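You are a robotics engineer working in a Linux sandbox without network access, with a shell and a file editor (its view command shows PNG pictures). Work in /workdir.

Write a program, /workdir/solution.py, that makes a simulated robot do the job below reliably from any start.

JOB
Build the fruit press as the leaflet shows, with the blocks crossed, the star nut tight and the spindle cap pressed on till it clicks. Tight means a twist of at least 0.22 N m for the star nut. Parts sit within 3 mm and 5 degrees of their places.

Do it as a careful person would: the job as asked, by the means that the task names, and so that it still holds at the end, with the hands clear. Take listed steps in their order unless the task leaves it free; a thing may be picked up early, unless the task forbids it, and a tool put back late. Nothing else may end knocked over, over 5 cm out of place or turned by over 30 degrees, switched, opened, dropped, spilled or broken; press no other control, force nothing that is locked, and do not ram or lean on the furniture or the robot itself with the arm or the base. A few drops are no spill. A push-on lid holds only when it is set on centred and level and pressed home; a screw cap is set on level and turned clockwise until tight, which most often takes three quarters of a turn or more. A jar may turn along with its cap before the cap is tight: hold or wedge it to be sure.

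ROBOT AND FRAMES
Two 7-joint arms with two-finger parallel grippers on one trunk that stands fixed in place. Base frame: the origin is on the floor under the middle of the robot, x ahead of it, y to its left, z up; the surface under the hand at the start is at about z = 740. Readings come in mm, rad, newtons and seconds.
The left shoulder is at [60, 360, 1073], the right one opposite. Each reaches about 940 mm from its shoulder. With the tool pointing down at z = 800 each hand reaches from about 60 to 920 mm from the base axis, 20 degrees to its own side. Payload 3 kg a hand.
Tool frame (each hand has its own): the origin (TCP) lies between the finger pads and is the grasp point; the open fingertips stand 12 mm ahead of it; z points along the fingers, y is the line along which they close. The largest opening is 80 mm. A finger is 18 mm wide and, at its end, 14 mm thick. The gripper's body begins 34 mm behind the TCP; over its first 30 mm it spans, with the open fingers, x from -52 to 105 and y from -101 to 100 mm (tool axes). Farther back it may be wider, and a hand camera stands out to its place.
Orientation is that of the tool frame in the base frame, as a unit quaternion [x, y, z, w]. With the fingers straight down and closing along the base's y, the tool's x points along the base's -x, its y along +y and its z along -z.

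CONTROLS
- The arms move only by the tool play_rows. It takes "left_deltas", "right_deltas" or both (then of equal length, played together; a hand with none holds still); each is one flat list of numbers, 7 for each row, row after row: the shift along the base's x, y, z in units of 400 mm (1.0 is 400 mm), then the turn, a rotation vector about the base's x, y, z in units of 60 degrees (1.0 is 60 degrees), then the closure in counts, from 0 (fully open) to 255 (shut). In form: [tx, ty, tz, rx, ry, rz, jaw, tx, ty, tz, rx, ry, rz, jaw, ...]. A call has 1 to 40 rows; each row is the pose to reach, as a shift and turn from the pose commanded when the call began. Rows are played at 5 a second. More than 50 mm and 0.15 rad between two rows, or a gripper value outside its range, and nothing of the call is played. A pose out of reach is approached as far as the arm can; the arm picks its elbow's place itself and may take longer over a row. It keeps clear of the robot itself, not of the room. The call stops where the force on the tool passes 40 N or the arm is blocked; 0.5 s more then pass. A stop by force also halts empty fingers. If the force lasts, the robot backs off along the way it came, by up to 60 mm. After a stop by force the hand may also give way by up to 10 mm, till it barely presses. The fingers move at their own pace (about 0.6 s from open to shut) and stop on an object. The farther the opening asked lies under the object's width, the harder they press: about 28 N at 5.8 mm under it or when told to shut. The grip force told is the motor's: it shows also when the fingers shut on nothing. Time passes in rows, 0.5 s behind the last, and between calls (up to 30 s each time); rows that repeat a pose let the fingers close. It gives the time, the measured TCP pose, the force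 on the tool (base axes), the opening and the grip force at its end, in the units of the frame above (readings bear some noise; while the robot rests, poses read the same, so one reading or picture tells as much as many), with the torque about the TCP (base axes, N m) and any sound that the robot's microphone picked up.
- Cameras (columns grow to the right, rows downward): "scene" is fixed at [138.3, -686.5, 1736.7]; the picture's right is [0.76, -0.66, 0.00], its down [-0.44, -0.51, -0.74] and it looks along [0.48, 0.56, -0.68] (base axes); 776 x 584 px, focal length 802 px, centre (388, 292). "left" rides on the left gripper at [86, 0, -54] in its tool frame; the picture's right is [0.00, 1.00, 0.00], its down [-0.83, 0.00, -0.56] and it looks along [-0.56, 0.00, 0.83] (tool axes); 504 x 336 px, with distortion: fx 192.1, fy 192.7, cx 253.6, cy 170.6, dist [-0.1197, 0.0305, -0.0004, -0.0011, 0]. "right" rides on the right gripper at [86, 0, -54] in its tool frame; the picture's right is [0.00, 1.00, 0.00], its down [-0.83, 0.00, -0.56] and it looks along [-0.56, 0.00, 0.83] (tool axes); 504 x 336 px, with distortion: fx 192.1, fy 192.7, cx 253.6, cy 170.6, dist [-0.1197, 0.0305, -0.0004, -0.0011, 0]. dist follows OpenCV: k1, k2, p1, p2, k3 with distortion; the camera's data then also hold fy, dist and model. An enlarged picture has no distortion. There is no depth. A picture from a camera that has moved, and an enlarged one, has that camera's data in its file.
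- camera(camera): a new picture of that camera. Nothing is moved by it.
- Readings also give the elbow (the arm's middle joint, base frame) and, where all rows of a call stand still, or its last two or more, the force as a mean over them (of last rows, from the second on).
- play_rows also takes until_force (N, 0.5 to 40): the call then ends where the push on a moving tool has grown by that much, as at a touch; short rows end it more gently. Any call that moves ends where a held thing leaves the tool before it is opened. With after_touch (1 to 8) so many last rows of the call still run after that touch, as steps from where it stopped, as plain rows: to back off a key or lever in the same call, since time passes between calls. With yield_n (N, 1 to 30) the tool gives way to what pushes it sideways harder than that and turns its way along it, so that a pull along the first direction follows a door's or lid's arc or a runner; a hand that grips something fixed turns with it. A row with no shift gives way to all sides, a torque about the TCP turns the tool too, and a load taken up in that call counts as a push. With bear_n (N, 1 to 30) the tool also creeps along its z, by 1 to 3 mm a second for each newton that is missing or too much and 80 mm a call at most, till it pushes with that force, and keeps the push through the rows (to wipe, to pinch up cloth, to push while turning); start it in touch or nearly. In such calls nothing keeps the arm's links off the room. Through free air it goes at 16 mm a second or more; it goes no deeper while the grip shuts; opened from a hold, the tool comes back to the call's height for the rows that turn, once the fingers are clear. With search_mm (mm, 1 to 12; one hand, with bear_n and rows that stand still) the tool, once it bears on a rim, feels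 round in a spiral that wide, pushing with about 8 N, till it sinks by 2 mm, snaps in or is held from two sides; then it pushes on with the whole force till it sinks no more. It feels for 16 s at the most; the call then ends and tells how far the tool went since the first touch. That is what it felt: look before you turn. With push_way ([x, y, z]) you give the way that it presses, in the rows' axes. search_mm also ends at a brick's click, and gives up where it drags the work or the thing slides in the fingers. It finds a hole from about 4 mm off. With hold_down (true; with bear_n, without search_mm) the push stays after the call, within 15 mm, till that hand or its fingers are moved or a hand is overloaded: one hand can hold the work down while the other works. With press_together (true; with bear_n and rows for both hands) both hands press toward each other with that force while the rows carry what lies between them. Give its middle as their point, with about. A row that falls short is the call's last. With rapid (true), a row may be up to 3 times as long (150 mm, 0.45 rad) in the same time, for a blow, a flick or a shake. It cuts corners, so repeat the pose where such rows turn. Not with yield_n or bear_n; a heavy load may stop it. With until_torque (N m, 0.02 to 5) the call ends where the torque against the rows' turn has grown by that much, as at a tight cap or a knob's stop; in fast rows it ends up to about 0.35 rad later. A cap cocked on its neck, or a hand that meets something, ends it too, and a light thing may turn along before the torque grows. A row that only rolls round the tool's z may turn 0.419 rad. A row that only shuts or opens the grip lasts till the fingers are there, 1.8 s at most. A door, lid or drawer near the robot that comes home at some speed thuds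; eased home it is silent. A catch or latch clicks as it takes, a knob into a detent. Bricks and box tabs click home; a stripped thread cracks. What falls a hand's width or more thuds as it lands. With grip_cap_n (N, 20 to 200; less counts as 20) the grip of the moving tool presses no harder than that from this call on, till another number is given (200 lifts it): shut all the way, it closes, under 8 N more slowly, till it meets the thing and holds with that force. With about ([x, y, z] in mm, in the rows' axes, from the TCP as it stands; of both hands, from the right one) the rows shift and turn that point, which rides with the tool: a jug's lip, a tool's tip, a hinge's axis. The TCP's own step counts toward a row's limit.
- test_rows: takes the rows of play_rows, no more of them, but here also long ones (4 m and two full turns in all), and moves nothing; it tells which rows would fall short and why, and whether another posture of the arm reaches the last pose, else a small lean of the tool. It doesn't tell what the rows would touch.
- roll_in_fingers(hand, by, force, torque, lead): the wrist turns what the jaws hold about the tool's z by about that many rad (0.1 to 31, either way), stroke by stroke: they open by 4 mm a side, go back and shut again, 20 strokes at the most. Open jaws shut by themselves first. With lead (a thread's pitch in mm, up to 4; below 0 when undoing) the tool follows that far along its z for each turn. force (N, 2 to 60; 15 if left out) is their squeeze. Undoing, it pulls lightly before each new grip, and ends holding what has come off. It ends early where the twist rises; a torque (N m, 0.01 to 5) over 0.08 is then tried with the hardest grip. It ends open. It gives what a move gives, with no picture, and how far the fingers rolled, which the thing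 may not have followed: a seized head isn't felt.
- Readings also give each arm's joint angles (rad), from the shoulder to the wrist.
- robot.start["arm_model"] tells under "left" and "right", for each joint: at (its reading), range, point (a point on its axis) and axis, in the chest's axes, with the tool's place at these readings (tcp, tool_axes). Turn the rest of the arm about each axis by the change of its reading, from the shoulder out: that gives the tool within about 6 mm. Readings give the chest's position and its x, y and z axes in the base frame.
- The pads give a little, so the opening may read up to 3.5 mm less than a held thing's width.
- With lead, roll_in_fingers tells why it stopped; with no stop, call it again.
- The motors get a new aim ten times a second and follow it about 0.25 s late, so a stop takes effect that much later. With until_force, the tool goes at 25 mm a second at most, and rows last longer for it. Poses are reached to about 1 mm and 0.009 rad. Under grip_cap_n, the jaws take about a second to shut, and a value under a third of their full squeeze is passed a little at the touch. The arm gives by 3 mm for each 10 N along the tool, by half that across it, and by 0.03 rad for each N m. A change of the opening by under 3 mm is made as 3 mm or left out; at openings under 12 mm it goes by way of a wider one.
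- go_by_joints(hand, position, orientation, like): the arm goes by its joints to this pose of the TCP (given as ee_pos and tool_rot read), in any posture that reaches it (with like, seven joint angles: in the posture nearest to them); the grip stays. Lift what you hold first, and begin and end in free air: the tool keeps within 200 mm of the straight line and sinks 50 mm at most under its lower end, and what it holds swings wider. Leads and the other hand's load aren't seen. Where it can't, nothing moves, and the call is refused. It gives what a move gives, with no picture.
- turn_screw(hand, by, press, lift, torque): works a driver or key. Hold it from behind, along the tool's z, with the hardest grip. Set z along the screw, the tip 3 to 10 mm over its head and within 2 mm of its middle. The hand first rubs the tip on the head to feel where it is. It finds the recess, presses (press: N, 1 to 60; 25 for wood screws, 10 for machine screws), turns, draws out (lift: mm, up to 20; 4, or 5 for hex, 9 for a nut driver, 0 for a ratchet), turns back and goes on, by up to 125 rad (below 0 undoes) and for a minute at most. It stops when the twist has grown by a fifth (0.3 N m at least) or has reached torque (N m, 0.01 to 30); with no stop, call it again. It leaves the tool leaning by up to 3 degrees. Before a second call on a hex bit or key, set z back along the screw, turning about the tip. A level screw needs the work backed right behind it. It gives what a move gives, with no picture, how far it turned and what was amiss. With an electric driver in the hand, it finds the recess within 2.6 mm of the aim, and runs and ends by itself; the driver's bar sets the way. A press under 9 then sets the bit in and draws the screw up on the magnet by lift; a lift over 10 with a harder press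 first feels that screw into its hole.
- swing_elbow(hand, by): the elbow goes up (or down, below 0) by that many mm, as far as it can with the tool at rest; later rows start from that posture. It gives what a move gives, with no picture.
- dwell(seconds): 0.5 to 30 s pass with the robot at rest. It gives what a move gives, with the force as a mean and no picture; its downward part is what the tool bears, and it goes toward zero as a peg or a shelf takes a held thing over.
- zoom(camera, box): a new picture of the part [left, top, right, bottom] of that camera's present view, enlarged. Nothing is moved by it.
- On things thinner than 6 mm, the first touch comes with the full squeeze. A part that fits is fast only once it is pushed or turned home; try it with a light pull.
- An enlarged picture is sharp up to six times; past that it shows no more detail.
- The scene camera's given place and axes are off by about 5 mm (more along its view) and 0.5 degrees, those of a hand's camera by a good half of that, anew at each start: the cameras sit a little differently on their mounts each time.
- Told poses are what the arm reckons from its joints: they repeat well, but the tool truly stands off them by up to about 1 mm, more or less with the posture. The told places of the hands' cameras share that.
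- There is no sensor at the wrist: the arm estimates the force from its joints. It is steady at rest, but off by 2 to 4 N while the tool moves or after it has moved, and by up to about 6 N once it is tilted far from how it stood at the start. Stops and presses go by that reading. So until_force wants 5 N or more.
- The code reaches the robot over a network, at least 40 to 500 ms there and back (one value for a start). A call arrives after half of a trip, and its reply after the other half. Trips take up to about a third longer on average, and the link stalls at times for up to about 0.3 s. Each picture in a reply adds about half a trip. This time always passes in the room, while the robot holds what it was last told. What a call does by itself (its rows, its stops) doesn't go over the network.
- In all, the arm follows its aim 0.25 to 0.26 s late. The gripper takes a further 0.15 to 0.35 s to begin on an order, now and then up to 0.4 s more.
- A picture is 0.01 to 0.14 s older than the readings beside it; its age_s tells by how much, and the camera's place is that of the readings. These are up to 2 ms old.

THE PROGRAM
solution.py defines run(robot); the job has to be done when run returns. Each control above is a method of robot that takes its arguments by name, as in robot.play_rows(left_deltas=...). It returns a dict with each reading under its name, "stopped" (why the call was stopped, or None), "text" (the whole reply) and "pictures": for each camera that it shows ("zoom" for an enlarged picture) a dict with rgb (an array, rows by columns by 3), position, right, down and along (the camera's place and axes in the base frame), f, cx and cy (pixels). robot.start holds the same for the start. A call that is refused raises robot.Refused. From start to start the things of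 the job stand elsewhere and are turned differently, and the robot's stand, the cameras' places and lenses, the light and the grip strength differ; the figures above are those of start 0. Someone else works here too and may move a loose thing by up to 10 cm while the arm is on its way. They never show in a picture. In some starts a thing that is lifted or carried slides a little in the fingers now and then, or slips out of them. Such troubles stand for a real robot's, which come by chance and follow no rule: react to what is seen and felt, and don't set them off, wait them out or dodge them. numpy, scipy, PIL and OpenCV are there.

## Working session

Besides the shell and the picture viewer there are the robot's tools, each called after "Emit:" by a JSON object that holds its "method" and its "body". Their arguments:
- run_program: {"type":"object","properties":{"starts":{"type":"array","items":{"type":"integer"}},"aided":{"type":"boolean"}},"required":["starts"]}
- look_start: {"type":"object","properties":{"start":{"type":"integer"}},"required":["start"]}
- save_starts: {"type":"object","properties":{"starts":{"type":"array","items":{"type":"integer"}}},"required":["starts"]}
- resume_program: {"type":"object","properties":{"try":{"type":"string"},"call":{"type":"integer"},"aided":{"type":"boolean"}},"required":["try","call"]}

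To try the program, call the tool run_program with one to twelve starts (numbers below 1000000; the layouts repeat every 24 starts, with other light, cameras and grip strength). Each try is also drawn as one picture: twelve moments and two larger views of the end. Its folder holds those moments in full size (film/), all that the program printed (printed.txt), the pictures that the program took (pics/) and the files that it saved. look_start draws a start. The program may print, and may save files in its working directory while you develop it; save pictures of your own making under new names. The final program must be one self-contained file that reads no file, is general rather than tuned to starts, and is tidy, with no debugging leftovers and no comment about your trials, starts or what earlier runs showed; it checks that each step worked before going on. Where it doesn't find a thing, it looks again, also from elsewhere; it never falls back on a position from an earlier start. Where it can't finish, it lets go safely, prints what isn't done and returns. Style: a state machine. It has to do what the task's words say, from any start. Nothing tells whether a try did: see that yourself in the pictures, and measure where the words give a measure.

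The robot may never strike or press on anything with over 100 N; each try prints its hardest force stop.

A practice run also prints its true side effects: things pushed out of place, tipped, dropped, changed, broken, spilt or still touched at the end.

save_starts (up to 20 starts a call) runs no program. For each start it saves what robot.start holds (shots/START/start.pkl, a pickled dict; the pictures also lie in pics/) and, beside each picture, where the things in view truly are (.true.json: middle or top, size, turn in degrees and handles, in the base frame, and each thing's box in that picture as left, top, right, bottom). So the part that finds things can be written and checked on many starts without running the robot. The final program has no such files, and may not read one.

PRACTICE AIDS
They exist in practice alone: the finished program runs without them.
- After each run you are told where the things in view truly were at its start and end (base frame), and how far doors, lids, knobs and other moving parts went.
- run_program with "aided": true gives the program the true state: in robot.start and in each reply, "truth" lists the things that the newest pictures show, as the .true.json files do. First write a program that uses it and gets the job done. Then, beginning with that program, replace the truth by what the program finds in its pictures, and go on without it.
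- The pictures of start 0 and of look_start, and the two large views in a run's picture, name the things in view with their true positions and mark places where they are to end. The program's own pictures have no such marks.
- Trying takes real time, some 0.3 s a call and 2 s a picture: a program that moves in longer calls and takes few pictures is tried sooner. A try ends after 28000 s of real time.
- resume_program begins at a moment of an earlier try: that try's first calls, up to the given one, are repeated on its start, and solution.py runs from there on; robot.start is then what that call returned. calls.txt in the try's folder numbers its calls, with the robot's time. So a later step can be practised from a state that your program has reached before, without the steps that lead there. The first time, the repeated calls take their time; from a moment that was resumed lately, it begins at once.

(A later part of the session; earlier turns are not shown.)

```bash
cd /workdir; cat src/f_*.py src/g_*.py
```

```text
# ---------------------------------------------------------------------------------------------
# The bench: what stands where

TABLE, BOARD = 740.0, 750.0
FINE, COARSE = Plan((360, -720), (1060, 760), 1.0), Plan((480, -600), (1000, 640), 2.0)


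def disc(radius):
    return cv2.getStructuringElement(cv2.MORPH_ELLIPSE, (2 * round(radius) + 1,) * 2)


class Relief:
    """How high the given things reach over each spot of the table."""

    MARGINS = (0, 1, 3, 6, 12)

    def __init__(self, things):
        heights = np.full(FINE.x.shape, TABLE, np.float32)
        pieces = [apply(thing.pose, np.vstack([at_height(corners, z) for z in levels]))
                  for thing in things for corners, *levels in thing.kind.shape.pieces]
        for corners in sorted(pieces, key=lambda corners: corners[:, 2].max()):
            outline = np.round(16 * (corners[:, :2] - FINE.low) / FINE.cell)[:, ::-1].astype(np.int32)
            cv2.fillConvexPoly(heights, cv2.convexHull(outline), float(corners[:, 2].max()), shift=4)
        self.grown = {margin: cv2.dilate(heights, disc(margin)) for margin in self.MARGINS}

    def height(self, points, margin=0):
        return self.grown[margin][FINE.cells(points)]

    def overlap(self, points, margin):
        """How far the points have to rise to clear everything that is within the margin sideways."""
        return float((self.height(points, margin) - points[:, 2]).max())

    def crowding(self, points):
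        """0 for points that have room, more for tight ones and infinite for those that touch."""
        for margin, cost in ((12, 0.0), (6, 0.3), (3, 0.8), (1, 2.0), (0, 4.0)):
            if self.overlap(points, margin) < 0:
                return cost
        return np.inf


class Bench:
    """The frame, the rack, the loose parts and the ones built in."""

    def __init__(self):
        self.frame, self.rack = Thing(FRAME_KIND, None), Thing(RACK_KIND, None)
        self.loose = []
        self.built = {}                                 # step: fitted part
        self.tight = self.clicked = False
        self.room = np.zeros(COARSE.x.shape)            # how far bare surface extends round each spot

    @property
    def front(self):
        """How near to the robot the table is known to come."""
        return apply(self.rack.pose, RACK.bounds)[:, 0].min() - 10

    def press(self):
        return [] if self.frame.pose is None else [self.frame, *self.built.values()]

    def things(self, without=None):
        things = [*([] if without is self.frame else self.press()), self.rack, *self.loose]
        return [thing for thing in things if thing is not without and thing.pose is not None]

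    def forget(self, thing):
        if thing in self.loose:
            self.loose.remove(thing)
        thing.pose = None

    def relief(self, without=None):
        return Relief(self.things(without))

    def screens(self, point, without=None, within=220.0):
        return [(thing.kind.shape, thing.pose) for thing in self.things(without)
                if norm((place_of(thing.pose) - point)[:2]) < within]

    def lacking(self, kind):
        needed = sum(step.kind is kind and step not in self.built for step in STEPS)
        return needed - sum(thing.kind is kind for thing in self.loose)

    def note_room(self, view):
        """Marks the surface that this view from above shows without any edge."""
        points = COARSE.points(TABLE + 4)
        flat = np.log(sample(view.image, view.pixels(points), cv2.BORDER_REPLICATE) + 25)
        slope = np.hypot(*(norm(cv2.Sobel(flat, cv2.CV_32F, *order), axis=2) for order in ((1, 0), (0, 1)))) / 8
        bare = (slope < 0.13) & view.sees(points.reshape(-1, 3), margin=4).reshape(slope.shape)
        room = COARSE.cell * cv2.distanceTransform(np.pad(bare, 1).astype(np.uint8), cv2.DIST_L2, 5)[1:-1, 1:-1]
        self.room = np.maximum(self.room, room)

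    def sightings(self, kind, views, count):
        """Where things of this kind seem to stand, the likeliest first."""
        relief, found = self.relief(), []
        for view in views:
            for guess in proposals(view, kind.sketch, kind.period, TABLE + 5, count):
                support = BOARD if kind is FULL_RACK else max(relief.height(place_of(guess)), TABLE + 2)
                screens = self.screens(place_of(guess))
                if support > BOARD + 3 or view.sees(apply(guess, kind.shape.points), screens).mean() < 0.6:
                    continue
                sighting = view.locate(kind.shape, guess, 4, 8, 0.08 if kind.period else 0, screens)
                if kind.tint is None or kind.tint(view.colours(apply(sighting.pose, kind.spots))):
                    eye, spot = place_of(view.camera), place_of(sighting.pose)
                    sighting.pose[:3, 3] = eye + (spot - eye) * (support - eye[2]) / (spot[2] - eye[2])
                    found.append(sighting)
        return sorted((sighting for sighting in found if sighting.score >= kind.least), key=lambda s: -s.score)

    def is_vacant(self, thing):
        points = apply(thing.pose, 0.85 * thing.kind.skin)
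        return np.mean(self.relief().height(points) > place_of(thing.pose)[2] + 11) < 0.1

    def find_frame(self, views):
        for sighting in self.sightings(FRAME_KIND, views, 2)[:1]:
            def spout_redness(where):
                spout = apply(where, SPOUT)
                seen = [redness(view.colours(spout))[view.sees(spout, [(FRAME, where)], -8)] for view in views]
                return np.concatenate([*seen, [0.0]]).mean()
            self.frame.pose = max(FRAME_KIND.twins(sighting.pose), key=spout_redness)

    def find_rack(self, views):
        """Finds the rack with its staves still in it."""
        for sighting in self.sightings(FULL_RACK, views, 2)[:1]:
            self.rack.pose = sighting.pose
            self.loose += [Thing(STAVE, self.rack.pose @ slot) for slot in RACK_SLOTS]

    def find_parts(self, views):
        for kind in (DRAIN, HALF_PLATE, BLOCK, NUT, WASHER, CAP):
            for sighting in self.sightings(kind, views, 6) if self.lacking(kind) else ():
                thing = Thing(kind, sighting.pose)
                if self.lacking(kind) and self.is_vacant(thing):
                    self.loose.append(thing)


# ---------------------------------------------------------------------------------------------
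# Planning

HOVER = 60.0


@dataclass
class Hold:
    """A way to have a hand on a thing at some place."""
    cost: float
    arm: Arm
    grip: Grip
    pose: np.ndarray        # the twin of the thing's pose that the grip refers to


@dataclass
class Job:
    """One thing to be carried to one place."""
    thing: Thing
    arm: Arm
    grip: Grip
    grasp: np.ndarray       # the TCP in the thing's axes
    target: np.ndarray      # the thing's pose at the end; in the frame's axes if it is built in
    step: Step = None
    cost: float = 0.0
    tries: int = 0

    @classmethod
    def joining(cls, thing, take, leave, step=None, axes=np.eye(4)):
        turn = inv(thing.pose) @ take.pose
        return cls(thing, take.arm, take.grip, turn @ take.grip.tool, inv(axes) @ leave.pose @ inv(turn), step,
                   take.cost + leave.cost + take.grip.cost)


def cheapest(options):
    return min((option for option in options if option and option.cost < np.inf),
               key=lambda option: option.cost, default=None)


def hold_at(arm, grip, twins, relief, low=0.0, high=HOVER):
    """The easiest of the twins for this grip, with the hand between these two lifts."""
    tools, best = np.array(twins) @ grip.tool, None
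    costs = np.maximum(*(arm.strain(shift(z=lift) @ tools) for lift in (low, high))) + 0.02 * abs(arm.posture(tools)[1] + PI / 2)
    for index in np.argsort(costs):
        if costs[index] < (best.cost if best else np.inf):
            points = np.vstack([apply(twins[index], grip.skin), arm.forearm(tools[index])]) + (0, 0, low)
            best = cheapest([best, Hold(costs[index] + relief.crowding(points), arm, grip, twins[index])])
    return best


class Planner:
    """Chooses hands, grips and places."""

    def __init__(self, bench, arms):
        self.bench, self.arms = bench, arms

    def holds(self, kind, where, relief, grips, low=0.0, high=HOVER):
        twins = kind.twins(where)
        found = (hold_at(arm, grip, twins, relief, low, high) for arm in self.arms for grip in grips)
        return sorted(filter(None, found), key=lambda hold: hold.cost + hold.grip.cost)

    def takes(self, thing):
        return self.holds(thing.kind, thing.pose, self.bench.relief(without=thing), thing.kind.grips)

    def seatings(self, step, frame, relief):
        grips = [grip for grip in step.kind.grips if grip.builds]
        return self.holds(step.kind, frame @ step.seat, relief, grips, step.slide, step.entry - step.seat[2, 3] + 20)

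    def next_job(self):
        """Builds in a part of the first open step, or else sets one where that can be done."""
        bench = self.bench
        steps = [step for step in STEPS if step not in bench.built]
        relief = bench.relief()
        seatings = {step: self.seatings(step, bench.frame.pose, relief) for step in steps if step.number == steps[0].number}
        takes = {thing: self.takes(thing) for thing in bench.loose if thing.kind is steps[0].kind}
        job = cheapest(Job.joining(thing, take, leave, step, bench.frame.pose)
                       for step in seatings for leave in seatings[step] for thing in takes for take in takes[thing]
                       if take.arm is leave.arm and take.grip is leave.grip)
        if job is None or job.cost > 4.5:
            aside = cheapest(self.set_aside(thing, takes[thing], sum(seatings.values(), [])) for thing in takes)
            job = aside if aside and (job is None or aside.cost + 3 < job.cost) else job
        if job is None:
            raise Trouble(f"no hand can bring a {steps[0].kind.name} to its place")
        return job

    def wrench_hold(self, nut):
        """The hold on the star nut that allows the longest stroke."""
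        holds = [Hold(arm.strain(tool) - arm.clockwise_room(tool) + (0.0 if arm.calibrated else 9.0), arm, WRENCH, twin)
                 for arm in self.arms for twin in NUT.twins(nut.pose) for tool in [twin @ WRENCH.tool]
                 if arm.strain(shift(z=30) @ tool) < 1]
        if not holds:
            raise Trouble("no hand can turn the star nut")
        return cheapest(holds)

    def bare_spots(self, thing, away_from):
        """Places on the work surface with room for the thing."""
        bench, relief = self.bench, self.bench.relief()
        radius = np.ptp(thing.kind.skin[:, :2], axis=0).max() / 2
        spots = COARSE.points(TABLE + 2)[::10, ::10][bench.room[::10, ::10] > radius + 8]
        known = np.array([place_of(other.pose) for other in bench.things()])
        spots = spots[(spots[:, 0] > bench.front + radius) & (spots[:, 0] < known[:, 0].mean())
                      & (spots[:, 1] > known[:, 1].min() - 20) & (spots[:, 1] < known[:, 1].max())]
        spots[:, 2] = np.maximum(relief.height(spots), spots[:, 2])
        around = at_height(np.vstack([circle(share * radius, 12) for share in (0.4, 1.0)]), 1.0)
        return [spot for spot in spots if spot[2] <= BOARD and relief.overlap(spot + around, 12) < 0
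                and norm((spot - away_from)[:2]) > 170]

    def set_aside(self, thing, takes, seatings, frame=None):
        """A job that leaves the thing where a grip of the seatings can take it."""
        frame = self.bench.frame.pose if frame is None else frame
        kind, jobs = thing.kind, []
        relief = Relief([*self.bench.things(without=thing), Thing(FRAME_KIND, frame)])
        later = list({(hold.arm, hold.grip): hold for hold in seatings[::-1]}.values())[-3:]
        for spot in self.bare_spots(thing, place_of(frame)):
            for yaw in np.arange(0, kind.period or 0.1, rad(30)):
                twins = kind.twins(upright(spot, yaw))[::1 if kind.period else 2]
                again = cheapest(hold_at(hold.arm, hold.grip, twins, relief) for hold in later)
                for take in takes[:3] if again else ():
                    leave = hold_at(take.arm, take.grip, twins, relief)
                    if leave:
                        jobs.append(Job.joining(thing, take, leave))
                        jobs[-1].cost += (again.cost + norm(spot - place_of(thing.pose)) / 1000
                                          + 20 / self.bench.room[COARSE.cells(spot)])
        return cheapest(jobs)

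    def frame_place(self):
        """Where the frame should stand for the hands to reach all of it, and to have room beside it."""
        bench, here = self.bench, self.bench.frame.pose
        moves = lattice(-np.arange(0, 221, 10), span(48, 12), rz=span(rad(60), rad(4)))
        places = np.array([upright(place_of(here) + move[:3], yaw_of(here) + move[5]) for move in moves])
        feet = np.stack([place_of(places @ shift(*foot)) for foot in FEET], axis=1)
        under_pan = norm((feet - place_of(here))[..., :2], axis=2) < PAN_RADIUS + 5
        room = np.where(under_pan, 30, bench.room[COARSE.cells(feet)]).min(1)
        costs = norm(moves[:, :2], axis=1) / 400 + 0.3 * abs(moves[:, 5]) - np.minimum(room, 30) / 30
        on_board = Relief([bench.rack]).height(feet, 12).max(1) > TABLE
        costs[(room < 16) | (feet[..., 0].min(1) < bench.front + 10) | on_board] = np.inf
        costs[~moves.any(1)] = -1.5
        for kind in (HALF_PLATE, STAVE, BLOCK):
            grip, parts = kind.grips[0], [thing.pose for thing in bench.loose if thing.kind is kind]
            if not parts:
                continue
            arm = min(self.arms, key=lambda arm: norm(place_of(np.mean(parts, axis=0)) - arm.shoulder))
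            hands = np.vstack([apply(min(kind.twins(part), key=lambda twin: arm.posture(twin @ grip.tool)[0]), grip.skin)
                               for part in parts])
            gaps = KDTree(hands[hands[:, 2] < TABLE + 150, :2]).query(place_of(places)[:, :2])[0]
            costs += np.maximum(0, 80 - gaps) / 3
            for step in STEPS:
                if step.kind is kind and step not in bench.built:
                    tools = np.array([places @ twin @ grip.tool for twin in kind.twins(step.seat)])
                    strains = np.maximum(*(arm.strain(shift(5, 0, lift) @ tools) for lift in (0, 70))).min(0)
                    costs += 0.3 * np.minimum(strains, 5) ** 2
        return places[np.argmin(costs)]

    def arranging_job(self, goal):
        """Clears the frame's new place of small parts, then carries the frame there; None once it is there."""
        bench, frame = self.bench, self.bench.frame
        distance, angle = apart(frame.pose, goal)
        if distance < 15 and angle < rad(8):
            return None
        for thing in bench.loose:
            if thing.kind in (WASHER, NUT, CAP) and norm((place_of(thing.pose) - place_of(goal))[:2]) < 150:
                step = next(step for step in STEPS if step.kind is thing.kind)
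                job = self.set_aside(thing, self.takes(thing), self.seatings(step, goal, Relief([])), goal)
                if job:
                    return job
        relief, jobs = bench.relief(without=frame), []
        for arm in self.arms:
            for grip in FRAME_KIND.grips:
                for twin in FRAME_KIND.twins(frame.pose):
                    holds = [hold_at(arm, grip, [end], relief) for end in (twin, goal @ inv(frame.pose) @ twin)]
                    if all(holds):
                        jobs.append(Job.joining(frame, *holds))
                        jobs[-1].cost += 0.0 if arm.calibrated else 0.5
        return cheapest(jobs)
```

```bash
cd /workdir; cat src/h_*.py
```

```text
# ---------------------------------------------------------------------------------------------
# The state machine

class State(Enum):
    SURVEY = auto()
    CHOOSE = auto()
    CALIBRATE = auto()
    PICK = auto()
    SET_DOWN = auto()
    INSERT = auto()
    VERIFY = auto()
    TIGHTEN = auto()
    PRESS = auto()
    RECOVER = auto()
    INSPECT = auto()
    LEAVE = auto()
    DONE = auto()


LOOKOUTS = [[("left", 660, 400), ("left", 660, 130), ("right", 660, -130), ("right", 660, -380)],
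            [("left", 790, 400), ("left", 790, 130)],
            [("left", 570, 400), ("left", 570, 130)],
            [("right", 790, -130), ("right", 790, -380), ("right", 570, -130), ("right", 570, -380)]]
CALIBRATION_POSES = [(-170, 34), (-185, 8), (-115, 18), (-55, 0), (0, -18), (55, 0)]    # turn and lean, degrees
FRAME_OUTLINE = np.vstack([at_height(circle(68, 12), RING_TOP), (0, 0, SPINDLE_TOP)])
CLEAR_HEIGHT = 1010.0


class Builder:
    def __init__(self, robot):
        self.robot = robot
        self.arms = {side: Arm(robot, side) for side in ("left", "right")}
        self.bench = Bench()
        self.planner = Planner(self.bench, list(self.arms.values()))
        self.frame_goal = None
        self.arranged = False
        self.job = None
        self.held = None            # pose of the job's thing in the tool, while the jaws hold it
        self.trouble = None
        self.patience = 20          # how many more setbacks and detours are put up with
        self.surveys = self.strokes = 0
        self.state = State.SURVEY

    def run(self):
        while self.state is not State.DONE:
            try:
                self.state = getattr(self, self.state.name.lower())()
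            except (Trouble, self.robot.Refused) as trouble:
                print(f"{self.state.name.lower()}: {trouble}")
                self.trouble = trouble
                self.patience -= 1
                self.state = State.RECOVER if self.patience > -5 else State.DONE
        self.report()

    def report(self):
        bench = self.bench
        undone = [f"a {step.kind.name} is not in place" for step in STEPS if step not in bench.built]
        undone += ["the star nut is not tight"] * (not bench.tight) + ["the cap has not clicked"] * (not bench.clicked)
        print("Not done: " + "; ".join(undone) if undone else "The fruit press is built.")

    # Moving about

    def travel(self, arm, goal):
        """Up, across and down to the goal, clear of all that is known."""
        load = self.job.thing if self.held is not None and arm is self.job.arm else None
        relief, start = self.bench.relief(without=load), arm.tool
        skin = hand_skin(arm.opening) if load is None else np.vstack([hand_skin(arm.width), apply(self.held, load.kind.skin)])
        level = 0.0
        for step in (start, *arm.between(start, goal, pace=15.0)):
            points = np.vstack([apply(step, skin), arm.forearm(step)])
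            level = max(level, step[2, 3] + max(relief.overlap(points, 12), TABLE + 30 - points[:, 2].min()) + 15)
        rise, fall = (shift(z=level - end[2, 3]) @ end if end[2, 3] < level else None for end in (start, goal))
        arm.go(*(corner for corner in (rise, goal if fall is None else fall) if corner is not None))
        arm.raise_elbow()
        if fall is not None:
            arm.go(goal)

    def take_turn(self, arm):
        """Gets the other arm out of the way."""
        for other in self.arms.values():
            if other is not arm and apart(other.tool, other.rest)[0] > 30:
                self.travel(other, other.rest)

    def let_go(self):
        self.job.arm.set_opening(self.job.grip.width + self.job.grip.slack)
        self.held = None

    def holds(self, thing):
        return self.held is not None and thing is self.job.thing

    # Looking

    def sight(self, view, thing, reach, rise, screens=()):
        """Brings the pose of a standing thing up to date."""
        kind, bench = thing.kind, self.bench
        hidden_by = [(other.kind.shape, other.pose) for other in bench.things()
                     if other is not thing and not self.holds(other) and apart(other.pose, thing.pose)[0] < 220]
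        twist = min(0.2, reach / 50) if kind.period else 0.0
        sighting = view.locate(kind.shape, thing.pose, reach, rise, twist, [*hidden_by, *screens], 4 if reach > 5 else 1)
        if sighting.score < 0.75 * kind.least:
            raise Trouble(f"the {kind.name} is not where it was", missing=thing)
        thing.pose = sighting.pose

    def look_at(self, arm, thing, reach, rise, screens=()):
        outline = FRAME_OUTLINE if thing.kind is FRAME_KIND else thing.kind.shape.bounds
        points = apply(thing.pose, outline)
        view = arm.look(np.vstack([points + reach + 3, points - reach - 3]), least=45.0)
        self.sight(view, thing, reach, rise, screens)
        return view

    def slide_in(self, view):
        """The pose in the tool to which the held thing seems to have slid, or None."""
        kind, guess = self.job.thing.kind, view.tool @ self.held
        screens = [(part.kind.shape, part.pose) for part in self.bench.press()]
        kept = view.fit(kind.shape, guess, view.tool, (0.7, 0.5, 0.7, 0.005, 0.01, 0.005), screens)
        slides = lattice(x=span(7, 0.7), z=span(7, 0.7), ry=span(0.24, 0.03))
        slid = max((view.fit(kind.shape, where, view.tool, (1.5, 0.7, 1.5, 0.01, 0.03, 0.01), screens)
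                    for where in view.sweep(kind.shape, guess, view.tool, slides, screens, 1.5, 3)),
                   key=lambda sighting: sighting.evidence)
        if max(kept.score, slid.score) < 0.35:
            raise Trouble(f"the {kind.name} doesn't show in the jaws")
        return inv(view.tool) @ slid.pose if slid.evidence - kept.evidence > 0.1 * slid.count else None

    def sight_held(self, view):
        """Brings the pose of the thing in the jaws up to date. A slide counts if it shows against two backgrounds."""
        arm, first = self.job.arm, self.slide_in(view)
        if first is not None:
            arm.go(shift(-12, 12, 35) @ arm.tool, pace=15.0)
            second = self.slide_in(arm.look(apply(arm.tool @ first, self.job.thing.kind.shape.bounds)))
            if second is not None and norm(place_of(arm.tool @ (first - second))[:2]) < 2.5:
                self.held = second

    def sight_seat(self, view, part, lifts, twist):
        """Finds how high a part sits on the spindle or in its slot, and how it is turned. Tells if it shows at all."""
        shape, axes = part.kind.shape, part.pose
        screens = [(other.kind.shape, other.pose) for other in self.bench.press() if other is not part]
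        steps = lattice(z=np.arange(*lifts, 0.5), rz=span(twist, 0.02))
        sighting = max((view.fit(shape, guess, axes, (0.15, 0.15, 2, 0.003, 0.003, 0.03 if twist else 1e-5), screens)
                        for guess in view.sweep(shape, axes, axes, steps, screens, 1.5, 2)), key=lambda found: found.score)
        change = inv(axes) @ sighting.pose
        part.seat = part.seat @ upright((0, 0, change[2, 3]), yaw_of(change))
        return sighting.score > 0.6 * part.kind.least

    def look_over_seat(self, reach):
        """Looks at the frame and the held part together."""
        arm, shape, frame = self.job.arm, self.job.thing.kind.shape, self.bench.frame
        view = arm.look(np.vstack([apply(frame.pose, FRAME_OUTLINE), apply(arm.tool @ self.held, shape.bounds)]))
        self.sight(view, frame, reach, 2, [(shape, view.tool @ self.held)])
        return view

    def over_seat(self, lift):
        """The tool's pose that has the held part so far over its seat."""
        return shift(z=lift) @ self.bench.frame.pose @ self.job.target @ inv(self.held)

    # States

    def survey(self):
        """Looks over the table from above till all that is needed is found; each time from other spots."""
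        bench, views = self.bench, []
        nudge = turned((min(self.surveys, 1) * 35, 0), 2.4 * self.surveys)
        self.surveys += 1
        bench.room[:] = 0
        for lookouts in LOOKOUTS:
            for side, *spot in lookouts:
                arm = self.arms[side]
                self.take_turn(arm)
                if self.held is None:
                    arm.opening = FULL_OPENING
                self.travel(arm, arm.vantage(np.append(spot + nudge, TABLE), PI, rad(34), 400))
                views.append(arm.look(apply(arm.tool @ CAMERA_IN_TOOL, [(-300, -270, 400), (300, 170, 400)])))
                bench.note_room(views[-1])
            if bench.frame.pose is None:
                bench.find_frame(views)
            if bench.rack.pose is None:
                bench.find_rack(views)
            if bench.frame.pose is not None and bench.rack.pose is not None:
                bench.find_parts(views)
                views = []
                if not any(bench.lacking(step.kind) for step in STEPS):
                    break
        return State.CHOOSE

    def choose(self):
        bench = self.bench
        if self.held is not None:
            return State.INSERT if self.job.step else State.SET_DOWN
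        if self.patience <= 0:
            return State.LEAVE
        if bench.frame.pose is None or bench.rack.pose is None:
            self.patience -= 4
            return State.SURVEY
        if NUT_STEP in bench.built and not bench.tight:
            return State.TIGHTEN
        if len(bench.built) == len(STEPS):
            return State.INSPECT
        wanted = next(step.kind for step in STEPS if step not in bench.built)
        if not any(thing.kind is wanted for thing in bench.loose):
            print(f"no {wanted.name} is in sight")
            self.patience -= 4
            return State.SURVEY
        self.job = None
        if not self.arranged and wanted not in (NUT, CAP):
            if self.frame_goal is None:
                self.frame_goal = self.planner.frame_place()
            self.job = self.planner.arranging_job(self.frame_goal)
            self.arranged = self.job is None
        self.job = self.job or self.planner.next_job()
        self.take_turn(self.job.arm)
        return State.PICK if self.job.arm.calibrated else State.CALIBRATE

    def calibrate(self):
        """Finds how the camera sits on its mount, from pictures of the frame taken all round."""
        arm, frame, views = self.job.arm, self.bench.frame, []
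        for turn, lean in CALIBRATION_POSES:
            middle = apply(frame.pose, (0, 0, RING_TOP))
            self.travel(arm, arm.vantage(middle, arm.bearing(middle) + arm.sense * rad(turn), rad(lean), 215, aside=35))
            views.append((self.look_at(arm, frame, 18, 10), frame.pose))
        marks = np.vstack([at_height(circle(60, 4), RING_TOP), (0, 0, SPINDLE_TOP)])
        for _ in range(2):
            fits = [view.fit(FRAME, where, shift(*apply(where, (0, 0, RING_TOP))), (5, 5, 5, 0.03, 0.03, 0.03)).pose
                    for view, where in views]
            seen = [apply(inv(view.camera) @ where, marks) for (view, _), where in zip(views, fits)]

            def misses(amounts):
                mount, where = pose(amounts[:3], amounts[3:6]), frame.pose @ upright(amounts[6:9], amounts[9])
                return np.ravel([apply(view.told @ mount, points) - apply(where, marks) for (view, _), points in zip(views, seen)])

            amounts = least_squares(misses, np.zeros(10), loss="soft_l1", x_scale=[1, 1, 1, 0.01, 0.01, 0.01, 1, 1, 1, 0.01]).x
            error = np.sqrt(np.mean(misses(amounts) ** 2))
            if error > 1.5:
                raise Trouble("the pictures of the frame don't agree")
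            arm.mount, frame.pose = pose(amounts[:3], amounts[3:6]), frame.pose @ upright(amounts[6:9], amounts[9])
            views = [(View(view.picture, arm.mount, view.width), frame.pose) for view, _ in views]
        arm.calibrated = True
        return State.CHOOSE

    def pick(self):
        job = self.job
        arm, thing, grip = job.arm, job.thing, job.grip
        arm.opening = min(grip.width + grip.slack, FULL_OPENING)
        self.travel(arm, shift(z=HOVER) @ thing.pose @ job.grasp)
        self.look_at(arm, thing, 15, 0 if thing.kind is STAVE else 10)
        clear = thing.kind.skin[:, 2].max() + 5 - apply(job.grasp, hand_skin(arm.opening))[:, 2].min()
        arm.go(shift(z=min(clear, HOVER)) @ thing.pose @ job.grasp, pace=20.0)
        self.look_at(arm, thing, 4, 0 if thing.kind is STAVE else 2)
        goal = thing.pose @ job.grasp
        arm.settle(shift(z=arm.tool[2, 3] - goal[2, 3]) @ goal, within=0.8)
        if arm.move(goal, pace=4.0, until_force=8) and apart(arm.tool, goal)[0] > 2.5:
            raise Trouble(f"the fingers met something over the {thing.kind.name}")
        self.look_at(arm, thing, 3, 0 if thing.kind is STAVE else 1)
        arm.settle(thing.pose @ job.grasp, within=0.6)
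        arm.set_opening(0)
        if not arm.spans(grip.width):
            raise Trouble(f"the jaws missed the {thing.kind.name}", missing=thing)
        self.held = inv(arm.tool) @ thing.pose
        self.held[1, 3] = inv(job.grasp)[1, 3]
        arm.go(shift(z=26) @ arm.tool, pace=8.0)
        return State.INSERT if job.step else State.SET_DOWN

    def set_down(self):
        job = self.job
        arm, thing = job.arm, job.thing
        self.take_turn(arm)
        self.travel(arm, shift(z=22) @ job.target @ inv(self.held))
        if thing.kind is not FRAME_KIND:
            self.sight_held(arm.look(apply(arm.tool @ self.held, thing.kind.shape.bounds)))
            arm.go(shift(z=14) @ job.target @ inv(self.held), pace=10.0)
        touched = arm.move(shift(z=-16) @ job.target @ inv(self.held), pace=2.0, until_force=20 if thing.kind is FRAME_KIND else 6)
        if not touched or not arm.spans(job.grip.width):
            raise Trouble(f"the {thing.kind.name} has not come to stand")
        landed = arm.tool @ self.held
        thing.pose = upright(place_of(landed), yaw_of(landed))
        self.let_go()
        self.patience -= 1
        arm.go(shift(z=45) @ arm.tool, pace=15.0)
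        self.look_at(arm, thing, 6, 4)
        return State.CHOOSE

    def insert(self):
        job = self.job
        arm, step = job.arm, job.step
        entry = step.entry - step.seat[2, 3]
        self.take_turn(arm)
        self.travel(arm, self.over_seat(entry + 22))
        self.sight_held(self.look_over_seat(8))
        arm.go(self.over_seat(entry + 22), self.over_seat(entry + 3), pace=10.0)
        self.look_over_seat(2)
        arm.settle(self.over_seat(entry + 3), within=0.6)
        arm.heard = ""
        if not arm.move(self.over_seat(entry - 5), pace=1.0, until_force=9):
            arm.move(self.over_seat(step.slide or -2.5), pace=4.0, until_force=9)
        if arm.tool[2, 3] > self.over_seat(step.slide + 6)[2, 3] or not arm.spans(job.grip.width):
            raise Trouble(f"the {step.kind.name} doesn't go in")
        if step is CAP_STEP:
            return State.PRESS
        self.let_go()
        return State.VERIFY

    def verify(self):
        """Looks at the part aslant; one that isn't seated is taken up again."""
        job, bench = self.job, self.bench
        arm, kind, part = job.arm, job.thing.kind, Fitted(job.thing.kind, bench.frame, job.target)
        job.thing.pose = part.pose
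        top = apply(part.pose, (0, 0, kind.skin[:, 2].max()))
        top[2] = max(top[2], apply(bench.frame.pose, (0, 0, RING_TOP))[2])
        self.travel(arm, arm.vantage(top, yaw_of(arm.tool), rad(8), 190))
        view = self.look_at(arm, bench.frame, 3, 2, [(kind.shape, part.pose)])
        if not self.sight_seat(view, part, (-4, 25), 0.16 if kind.period else 0):
            raise Trouble(f"the {kind.name} doesn't show in the press", missing=job.thing)
        job.thing.pose = part.pose
        lift, turn = apart(job.target, part.seat)
        if lift > 5 or (turn > rad(3.5) and kind is not NUT):
            print(f"the {kind.name} is {lift:.0f} mm and {np.degrees(turn):.0f} degrees off its seat")
            self.patience -= 1
            return State.PICK if self.patience > 0 else State.LEAVE
        bench.loose.remove(job.thing)
        bench.built[job.step] = part
        return State.CHOOSE

    def tighten(self):
        """One stroke on the star nut. It is tight when the hand's twist falls far enough as the jaws let go."""
        bench, nut = self.bench, self.bench.built[NUT_STEP]
        self.strokes += 1
        if self.strokes > 24:
            return State.LEAVE
        hold = self.planner.wrench_hold(nut)
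        arm, grasp = hold.arm, inv(nut.pose) @ hold.pose @ WRENCH.tool
        self.take_turn(arm)
        arm.opening = WRENCH.width + WRENCH.slack
        self.travel(arm, shift(z=35) @ nut.pose @ grasp)
        if not self.sight_seat(self.look_at(arm, bench.frame, 3, 2), nut, (-3, 3), 0.3):
            raise Trouble("the star nut doesn't show on the spindle")
        arm.go(nut.pose @ grasp, pace=10.0)
        arm.settle(nut.pose @ grasp, within=0.6)
        arm.set_opening(0)
        if not arm.spans(WRENCH.width):
            raise Trouble("the jaws missed the star nut")
        arm.go(shift(z=-1) @ arm.tool)
        axis, heading, height = place_of(nut.pose), arm.heading(arm.tool, arm.roll), nut.seat[2, 3] - NUT_HOME
        if arm.screw(axis, arm.clockwise_room(arm.tool) - 0.5, LEAD, 0.04 if height < 3.5 else 0.2, until_torque=0.3):
            for _ in range(10):
                if arm.torque[2] < 0.5:
                    arm.screw(axis, rad(2), LEAD, 0.04)
        twist, turn = arm.torque[2], heading - arm.heading(arm.tool, arm.roll)
        arm.set_opening(WRENCH.width + WRENCH.slack)
        nut.seat = nut.seat @ upright((0, 0, -LEAD * turn / (2 * PI)), -turn)
        bench.tight = twist - arm.torque[2] > 0.36 and nut.seat[2, 3] < NUT_HOME + 2.5
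        return State.CHOOSE

    def press(self):
        """Pushes the cap down on the spindle, harder each time, till it clicks."""
        arm = self.job.arm
        for force in (12, 20, 30, None):
            self.bench.clicked = "snap" in arm.heard or "click" in arm.heard
            if self.bench.clicked:
                self.let_go()
                return State.VERIFY
            if force:
                arm.move(self.over_seat(-6), pace=1.0, until_force=force)
        raise Trouble("the cap doesn't click")

    def recover(self):
        """Gets the hands clear, then tries again, puts the load back or looks for what is missing."""
        bench, job, missing = self.bench, self.job, getattr(self.trouble, "missing", None)
        dropped_in = False
        if self.held is not None and not job.arm.spans(job.grip.width):
            dropped_in = job.step and norm(place_of(job.arm.tool - self.over_seat(0))[:2]) < 6
            self.held = None
        for arm in self.arms.values():
            if arm.opening == 0 and self.held is None:
                arm.set_opening(max(arm.width + 10, job.grip.width + job.grip.slack))
            if arm.tool[2, 3] < CLEAR_HEIGHT - 5 and not self.holds(bench.frame):
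                arm.move(shift(z=CLEAR_HEIGHT - arm.tool[2, 3]) @ arm.tool, pace=15.0)
        if self.held is not None:
            job.tries += 1
            if job.tries > 2 or self.patience <= 0:
                job.step, job.target = None, job.thing.pose
        if missing is None:
            return State.VERIFY if dropped_in else State.CHOOSE
        bench.forget(missing)
        if missing is bench.frame:
            self.frame_goal, self.arranged = None, False
        return State.SURVEY

    def inspect(self):
        """A last look at the parts that can have turned or risen since they were built in."""
        bench, arm = self.bench, self.job.arm
        top = apply(bench.frame.pose, (0, 0, RING_TOP + 30))
        self.travel(arm, arm.vantage(top, yaw_of(arm.tool), rad(20), 200))
        view = self.look_at(arm, bench.frame, 3, 2)
        for step, part in bench.built.items():
            if step.kind in (BLOCK, CAP):
                self.sight_seat(view, part, (-3, 3), 0.16 if step.kind.period else 0)
        return State.LEAVE

    def leave(self):
        """Takes both hands well clear of the press."""
        left, right = self.arms.values()
        self.take_turn(right)
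        for arm in (right, left):
            self.travel(arm, arm.home)
        return State.DONE


def run(robot):
    Builder(robot).run()
```

```bash
cd /workdir; cat dev/hooks.py dev/lib.py dev/ed.py dev/show.py dev/p1.py; ls runs; ls shots | head -50; df -h /workdir | tail -1
```

```text
# ======== development harness ========
import pickle, sys, types, os, io, time
np.set_printoptions(suppress=True, linewidth=200, precision=2)
def P(T): return '(%.1f %.1f %.1f|%.1f %.1f %.1f)' % (*place_of(T), *np.degrees(rotvec_of(T)))
_G = globals()
def _table():
    t = {}
    for n, v in _G.items():
        if isinstance(v, type) and v.__module__ == __name__ or isinstance(v, Shape): t['g:' + n] = v
        if isinstance(v, Kind):
            t['k:' + n] = v; t['s:' + n] = v.shape
            for i, g in enumerate(v.grips): t['p:%s:%d' % (n, i)] = g
    for i, s in enumerate(STEPS): t['t:%d' % i] = s
    t['w'] = WRENCH
    for s in State: t['e:' + s.name] = s
    return t
class Spy:
    def __init__(self, robot): self._r = robot; self.n = 0; self.start = robot.start; self.Refused = robot.Refused; self.t = 0
    def __getattr__(self, name):
        f = getattr(self._r, name)
        def call(**k):
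            self.n += 1
            r = f(**k)
            if 't' in r: self.t = r['t']
            if name == 'play_rows':
                s = 'left' if 'left_deltas' in k else 'right'
                o = {a: b for a, b in k.items() if 'deltas' not in a}
                snd = r.get('sound') or r.get('sounds') or ''
                LOG('  #%d t%.0f %s rows %d %s -> %s F%s T%s w%.1f g%.0f E%s %s %s' % (self.n, self.t, s[0], len(k[s + '_deltas']) // 7, o or '', r[s + '_ee_pos'], r[s + '_contact_force'], r[s + '_ft_torque'], r[s + '_grip_width'], r[s + '_grip_force'], np.round(r[s + '_elbow']).astype(int), (r['stopped'] or '')[:70].replace('stopped in ', '').replace('the force on the tool changed by as much as was asked', 'touch'), snd))
                x = [k + ': ' + str(v) for k, v in r.items() if not k.startswith(('left', 'right', 'chest', 'stopped', 'text', 'pictures')) and k != 't']; x and LOG('    EXTRA', x)
            elif name == 'zoom': r['pictures']['zoom']['n'] = self.n
            else: LOG('  #%d' % self.n, name, k, r[k.get('hand', 'left') + '_elbow'], r['stopped'] or '', [k + ': ' + str(v) for k, v in r.items() if not k.startswith(('left', 'right', 'chest', 'stopped', 'text', 'pictures'))])
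            return r
        return call
KEYS = set()
_log = open('log.txt', 'w', buffering=1)
def LOG(*a): _log.write(' '.join(map(str, a)) + '\n')
_print = print
def print(*a): _print(*a); LOG('!!', *a)
def dump(b, path):
    t = {id(v): k for k, v in _table().items()}; t[id(b.robot)] = 'robot'
    for a in b.arms.values(): t[id(a.lens)] = 'lens:' + a.side
    class Pk(pickle.Pickler):
        def persistent_id(self, o): return t.get(id(o))
    b.trouble = b.trouble and Trouble(str(b.trouble), getattr(b.trouble, 'missing', None))
    room = b.bench.room; b.bench.room = room.astype(np.float16)
    with open(path, 'wb') as f: Pk(f).dump(b)
    b.bench.room = room
def load(robot, path):
    t = _table(); t['robot'] = robot
    for s, l in pickle.load(open(os.path.dirname(path) + '/lens.pkl', 'rb')).items(): t['lens:' + s] = l
    class Up(pickle.Unpickler):
        def persistent_load(self, k): return t[k]
    b = Up(open(path, 'rb')).load(); b.bench.room = b.bench.room.astype(float)
    return b
def name_of(shape): return next((v.name for v in _G.values() if isinstance(v, Kind) and v.shape is shape), 'x').split()[0]
_fit = View.fit
QUIET = [False]; HELD = []
_sh = Builder.slide_in
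def slide_in(self, view, *a, **k):
    HELD.append(view.tool @ self.held); h = self.held
    pickle.dump((self.job.thing.kind.name, self.held, self.bench.frame.pose, [(STEPS.index(s), p.seat) for s, p in self.bench.built.items()]), open('ov/%04d.held' % view.picture['n'], 'wb'))
    try:
        r = _sh(self, view, *a, **k)
        if r is not None: LOG('!! SLID?', view.picture['n'], self.job.thing.kind.name, P(inv(h) @ r))
        return r
    finally: HELD.clear()
Builder.slide_in = slide_in
_lg = Builder.let_go
def let_go(self):
    j = self.job
    if j.step and self.held is not None: LOG('   LETGO', j.thing.kind.name, P(inv(self.bench.frame.pose @ j.target) @ j.arm.tool @ self.held), 'roll %.2f %.2f stretch %.0f' % (j.arm.roll, *j.arm.posture(j.arm.tool)[::-1]))
    _lg(self)
Builder.let_go = let_go
def fit(self, shape, start, axes, spread, screens=(), **k):
    r = _fit(self, shape, start, axes, spread, screens, **k)
    n = self.picture.get('n')
    if not QUIET[0] and n:
        LOG('    fit #%d %s %.2f/%d %s' % (n, name_of(shape), r.score, r.count, P(r.pose)), *(['d', (place_of(r.pose) - place_of(HELD[0] if HELD else start)).round(1), np.degrees(rotvec_of(inv(HELD[0] if HELD else start) @ r.pose)).round(1)] if HELD else []))
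        if not hasattr(self, 'ov'): self.ov = cv2.resize(np.ascontiguousarray(self.picture['rgb'][..., ::-1]), None, fx=2, fy=2, interpolation=cv2.INTER_CUBIC)
        for p in self.pixels(apply(r.pose, self.edges_of(shape, r.pose, screens)[0])):
            cv2.circle(self.ov, tuple(np.round((2 * p + .5) * 16).astype(int)), 14, (0, 255, 0) if shape is FRAME else (255, 0, 255), -1, cv2.LINE_AA, 4)
        cv2.imwrite('ov/%04d.jpg' % n, self.ov)
    return r
View.fit = fit
_ss = Builder.sight_seat
def sight_seat(self, view, part, *a):
    h = part.seat; r = _ss(self, view, part, *a); LOG('   SEAT', part.kind.name, r, P(part.seat), P(inv(h) @ part.seat)); return r
Builder.sight_seat = sight_seat
def quiet(cls, name):
    f = getattr(cls, name)
    def g(*a, **k):
        q = QUIET[0]; QUIET[0] = True
        try: return f(*a, **k)
        finally: QUIET[0] = q
    setattr(cls, name, g)
for _n in ('find_frame', 'find_rack', 'find_parts'): quiet(Bench, _n)
_look = Arm.look
def look(self, *a, **k):
    v = _look(self, *a, **k)
    pickle.dump((v.picture, self.mount, self.width), open('ov/%04d.pkl' % v.picture['n'], 'wb'))
    return v
Arm.look = look
def traced(name):
    f = getattr(Builder, name)
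    def g(self):
        dump(self, 'st/%04d_%s.pkl' % (self.robot.n, name))
        j = self.job
        LOG('== %s #%d t%.0f cpu%.0f' % (name.upper(), self.robot.n, self.robot.t, time.process_time()), *((j.thing.kind.name, j.arm.side, 'grip', j.thing.kind.grips.index(j.grip), P(j.thing.pose), '->', P(j.target), 'cost %.1f' % j.cost) if j and name == 'pick' else ()))
        if STOP(self): return State.DONE
        r = f(self)
        if name == 'calibrate': LOG('   mount', P(self.job.arm.mount), 'frame', P(self.bench.frame.pose))
        if name == 'survey': LOG('   found', [(x.kind.name, np.round(place_of(x.pose)).astype(int).tolist()) for x in self.bench.things() if x.kind is not STAVE])
        return r
    setattr(Builder, name, g)
RESUME = None
STOP = lambda b: False
#CONFIG
for _s in State:
    if hasattr(Builder, _s.name.lower()): traced(_s.name.lower())
def run(robot):
    spy = Spy(robot); os.makedirs('ov', exist_ok=True); os.makedirs('st', exist_ok=True)
    if RESUME:
        b = load(spy, RESUME); spy.n = int(os.path.basename(RESUME)[:4])
    else: b = Builder(spy)
    pickle.dump({s: a.lens for s, a in b.arms.items()}, open('st/lens.pkl', 'wb'))
    b.run()
    _print('built', len(b.bench.built), 'calls', spy.n, 't', spy.t)
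import pickle,sys,time,glob,os
for _f in sorted(glob.glob('/workdir/src/*.py')): exec(compile(open(_f).read(),_f,'exec'))
np.set_printoptions(suppress=True,linewidth=200,precision=2)
def P(T): return '(%.1f %.1f %.1f y%.1f)'%(*place_of(T),np.degrees(yaw_of(T)))
def V(run,n): return View(*pickle.load(open(glob.glob(f'/workdir/runs/{run}*/ov/{n:04d}.pkl')[0],'rb')))
def overlay(v,items,sc=2):
    im=cv2.resize(np.ascontiguousarray(v.picture['rgb'][...,::-1]),(504*sc,336*sc),interpolation=cv2.INTER_CUBIC);f=np.array([504*sc/v.image.shape[1],336*sc/v.image.shape[0]])
    for sh,T,scr in items:
        for p in v.pixels(apply(T,v.edges_of(sh,T,scr)[0])): cv2.circle(im,tuple(np.round(((p+.5)*f-.5)*16).astype(int)),14,(255,0,255),-1,cv2.LINE_AA,4)
    return im
def tile(ims,cols):
    ims=list(ims)
    while len(ims)%cols: ims.append(ims[0]*0)
    cv2.imwrite('/workdir/dev/m.png',np.vstack([np.hstack(ims[i:i+cols]) for i in range(0,len(ims),cols)]))
def dims(make,p0,obs,round_=False):
    """fit sizes with the height fixed; obs: (view,pose,screens)"""
    p=np.array(p0,float);poses=[o[1] for o in obs]
    for it in range(4):
        sh=make(*p);J=[];R=[];W=[];n=len(p)
        for i,(v,_,scr) in enumerate(obs):
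            T=poses[i]=v.fit(sh,poses[i],shift(*place_of(poses[i])),(3,3,1e-3,1e-5,1e-5,1e-5 if round_ else .05),scr,(4,3,2)).pose
            eye=apply(inv(T),place_of(v.camera));pts,tan=sh.edges(eye);ok=~sh.hides(pts,eye)&v.sees(apply(T,pts),scr)
            px=v.pixels(apply(T,pts[ok]));ways=v.ways(pts[ok],tan[ok],T);ac=turned(ways,PI/2);off,st=v.nearest_edges(px,ways,3)
            j=np.zeros((len(px),n+2*len(obs)))
            for k in range(n):
                q=make(*(p+1e-3*np.eye(n)[k])).edges(eye)[0]
                if len(q)==len(pts): j[:,k]=((v.pixels(apply(T,q[ok]))-px)*ac).sum(1)/1e-3
            for k in range(2): j[:,n+2*i+k]=((v.pixels(apply(T,pts[ok])+1e-3*np.eye(3)[k])-px)*ac).sum(1)/1e-3
            J.append(j);R.append(off);W.append(np.minimum(st/15,1)/(1+(off/1.2)**2))
        J,R,W=np.vstack(J),np.hstack(R),np.hstack(W)
        p+=np.linalg.solve(J.T@(J*W[:,None])+2*np.eye(J.shape[1]),J.T@(W*R))[:n]
    return p
def B(run,call=None,state=''):
    """the builder as it was saved"""
    d=glob.glob(f'/workdir/runs/{run}' if run.endswith('/') else f'/workdir/runs/{run}*')[0]
    f=sorted(glob.glob(d+'/st/%s_%s*.pkl'%('%04d'%call if call is not None else '[0-9]*',state)))[-1]
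    t={}
    for n,v in globals().items():
        if isinstance(v,(type,Shape)): t['g:'+n]=v
        if isinstance(v,Kind):
            t['k:'+n]=v;t['s:'+n]=v.shape
            for i,g in enumerate(v.grips): t['p:%s:%d'%(n,i)]=g
    for i,s in enumerate(STEPS): t['t:%d'%i]=s
    for s in State: t['e:'+s.name]=s
    t['w']=WRENCH;t['robot']=None
    for s,l in pickle.load(open(d+'/st/lens.pkl','rb')).items(): t['lens:'+s]=l
    class Up(pickle.Unpickler):
        def persistent_load(self,k): return t.get(k)
    b=Up(open(f,'rb')).load();b.bench.room=b.bench.room.astype(float)
    return b
def ed(f,*pairs):
    import glob
    p=glob.glob('/workdir/src/'+f+'_*.py')[0];s=open(p).read()
    for a,b in zip(pairs[::2],pairs[1::2]):
        assert s.count(a)==1,(s.count(a),a)
        s=s.replace(a,b)
    open(p,'w').write(s)
def method(f,name,text):
    """replace a def (any indent) by text"""
    import glob,re
    p=glob.glob('/workdir/src/'+f+'_*.py')[0];L=open(p).read().split('\n')
    i=[k for k,l in enumerate(L) if re.match(r'\s*def '+name+r'\(',l)];assert len(i)==1,(name,i);i=i[0]
    ind=len(L[i])-len(L[i].lstrip());j=i+1
    while j<len(L) and (not L[j].strip() or len(L[j])-len(L[j].lstrip())>ind): j+=1
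    while not L[j-1].strip(): j-=1
    L[i:j]=text.strip('\n').split('\n') if text.strip() else []
    open(p,'w').write('\n'.join(L))
# show.py run cols scale n1 n2 ...   (overlay if there is one; prefix r for raw)
import sys,pickle,cv2,numpy as np,os,glob
run=glob.glob('/workdir/runs/'+sys.argv[1]+'*')[0];cols=int(sys.argv[2]);sc=float(sys.argv[3]);ims=[]
for a in sys.argv[4:]:
    n=int(a.lstrip('r'));f=f'{run}/ov/{n:04d}'
    im=cv2.imread(f+'.jpg') if a[0]!='r' and os.path.exists(f+'.jpg') else pickle.load(open(f+'.pkl','rb'))[0]['rgb'][...,::-1]
    im=cv2.resize(np.ascontiguousarray(im),(int(504*sc),int(336*sc)),interpolation=cv2.INTER_CUBIC if sc*504>im.shape[1] else cv2.INTER_AREA)
    cv2.putText(im,str(n),(3,14),0,.5,(0,255,255),1);ims.append(im)
while len(ims)%cols: ims.append(ims[0]*0)
cv2.imwrite('/workdir/dev/m.png',np.vstack([np.hstack(ims[i:i+cols]) for i in range(0,len(ims),cols)]))
exec(open('/workdir/dev/lib.py').read())
import copy
def sim(b,name):
    arms=list(b.arms.values());b=b.bench;pl=Planner(b,arms);t=time.time()
    goal=pl.frame_place();print('START',name,P(b.frame.pose),P(goal),'%.1fs'%(time.time()-t),[(k.name,b.lacking(k)) for k in (DRAIN,HALF_PLATE,BLOCK,WASHER,NUT,CAP) if b.lacking(k)]);out=[]
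    for _ in range(30):
        if len(b.built)==len(STEPS): break
        t=time.time()
        try: j=pl.arranging_job(goal) or pl.next_job()
        except Trouble as e: out.append('!!'+str(e));break
        g=j.thing.kind.grips.index(j.grip)
        out.append('%s%s%d:%.1f'%(j.thing.kind.name[:2] if j.thing.kind is not STAVE else '',j.arm.side[0].upper(),g,j.cost)+('' if j.step else '->'+P(j.target))+('[%.0fs]'%(time.time()-t) if time.time()-t>2 else ''))
        if j.step: b.loose.remove(j.thing);b.built[j.step]=Fitted(j.thing.kind,b.frame,shift(z=-11*(j.step is NUT_STEP))@j.target)
        else: j.thing.pose=j.target
    print('  ',' '.join(out))
for r in sys.argv[1:]:
    for d in sorted(glob.glob('/workdir/runs/'+r+'*')):
        f=sorted(glob.glob(d+'/st/*_choose.pkl'))[0];n=os.path.basename(d)
        sim(B(n+'/',int(os.path.basename(f)[:4]),'choose'),n)
002_start0
003_start4
004_start4
005_start3
006_start1
007_start6
008_start6
009_start0
009_start1
009_start10
009_start11
009_start2
009_start3
009_start4
009_start5
009_start6
009_start7
009_start8
009_start9
010_start3
011_start3
012_start0
012_start1
012_start3
012_start9
013_start0
014_start0
015_start0
015_start5
016_start0
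016_start5
017_start0
017_start5
018_start5
019_start5
020_start5
021_start0
021_start1
021_start2
021_start4
022_start5
023_start24
023_start25
023_start26
023_start27
023_start28
023_start29
023_start30
023_start31
023_start32
023_start33
023_start34
023_start35
0
1
10
11
2
3
4
5
6
7
8
9
/dev/vda        252G  4.9G   77G   6% /
```

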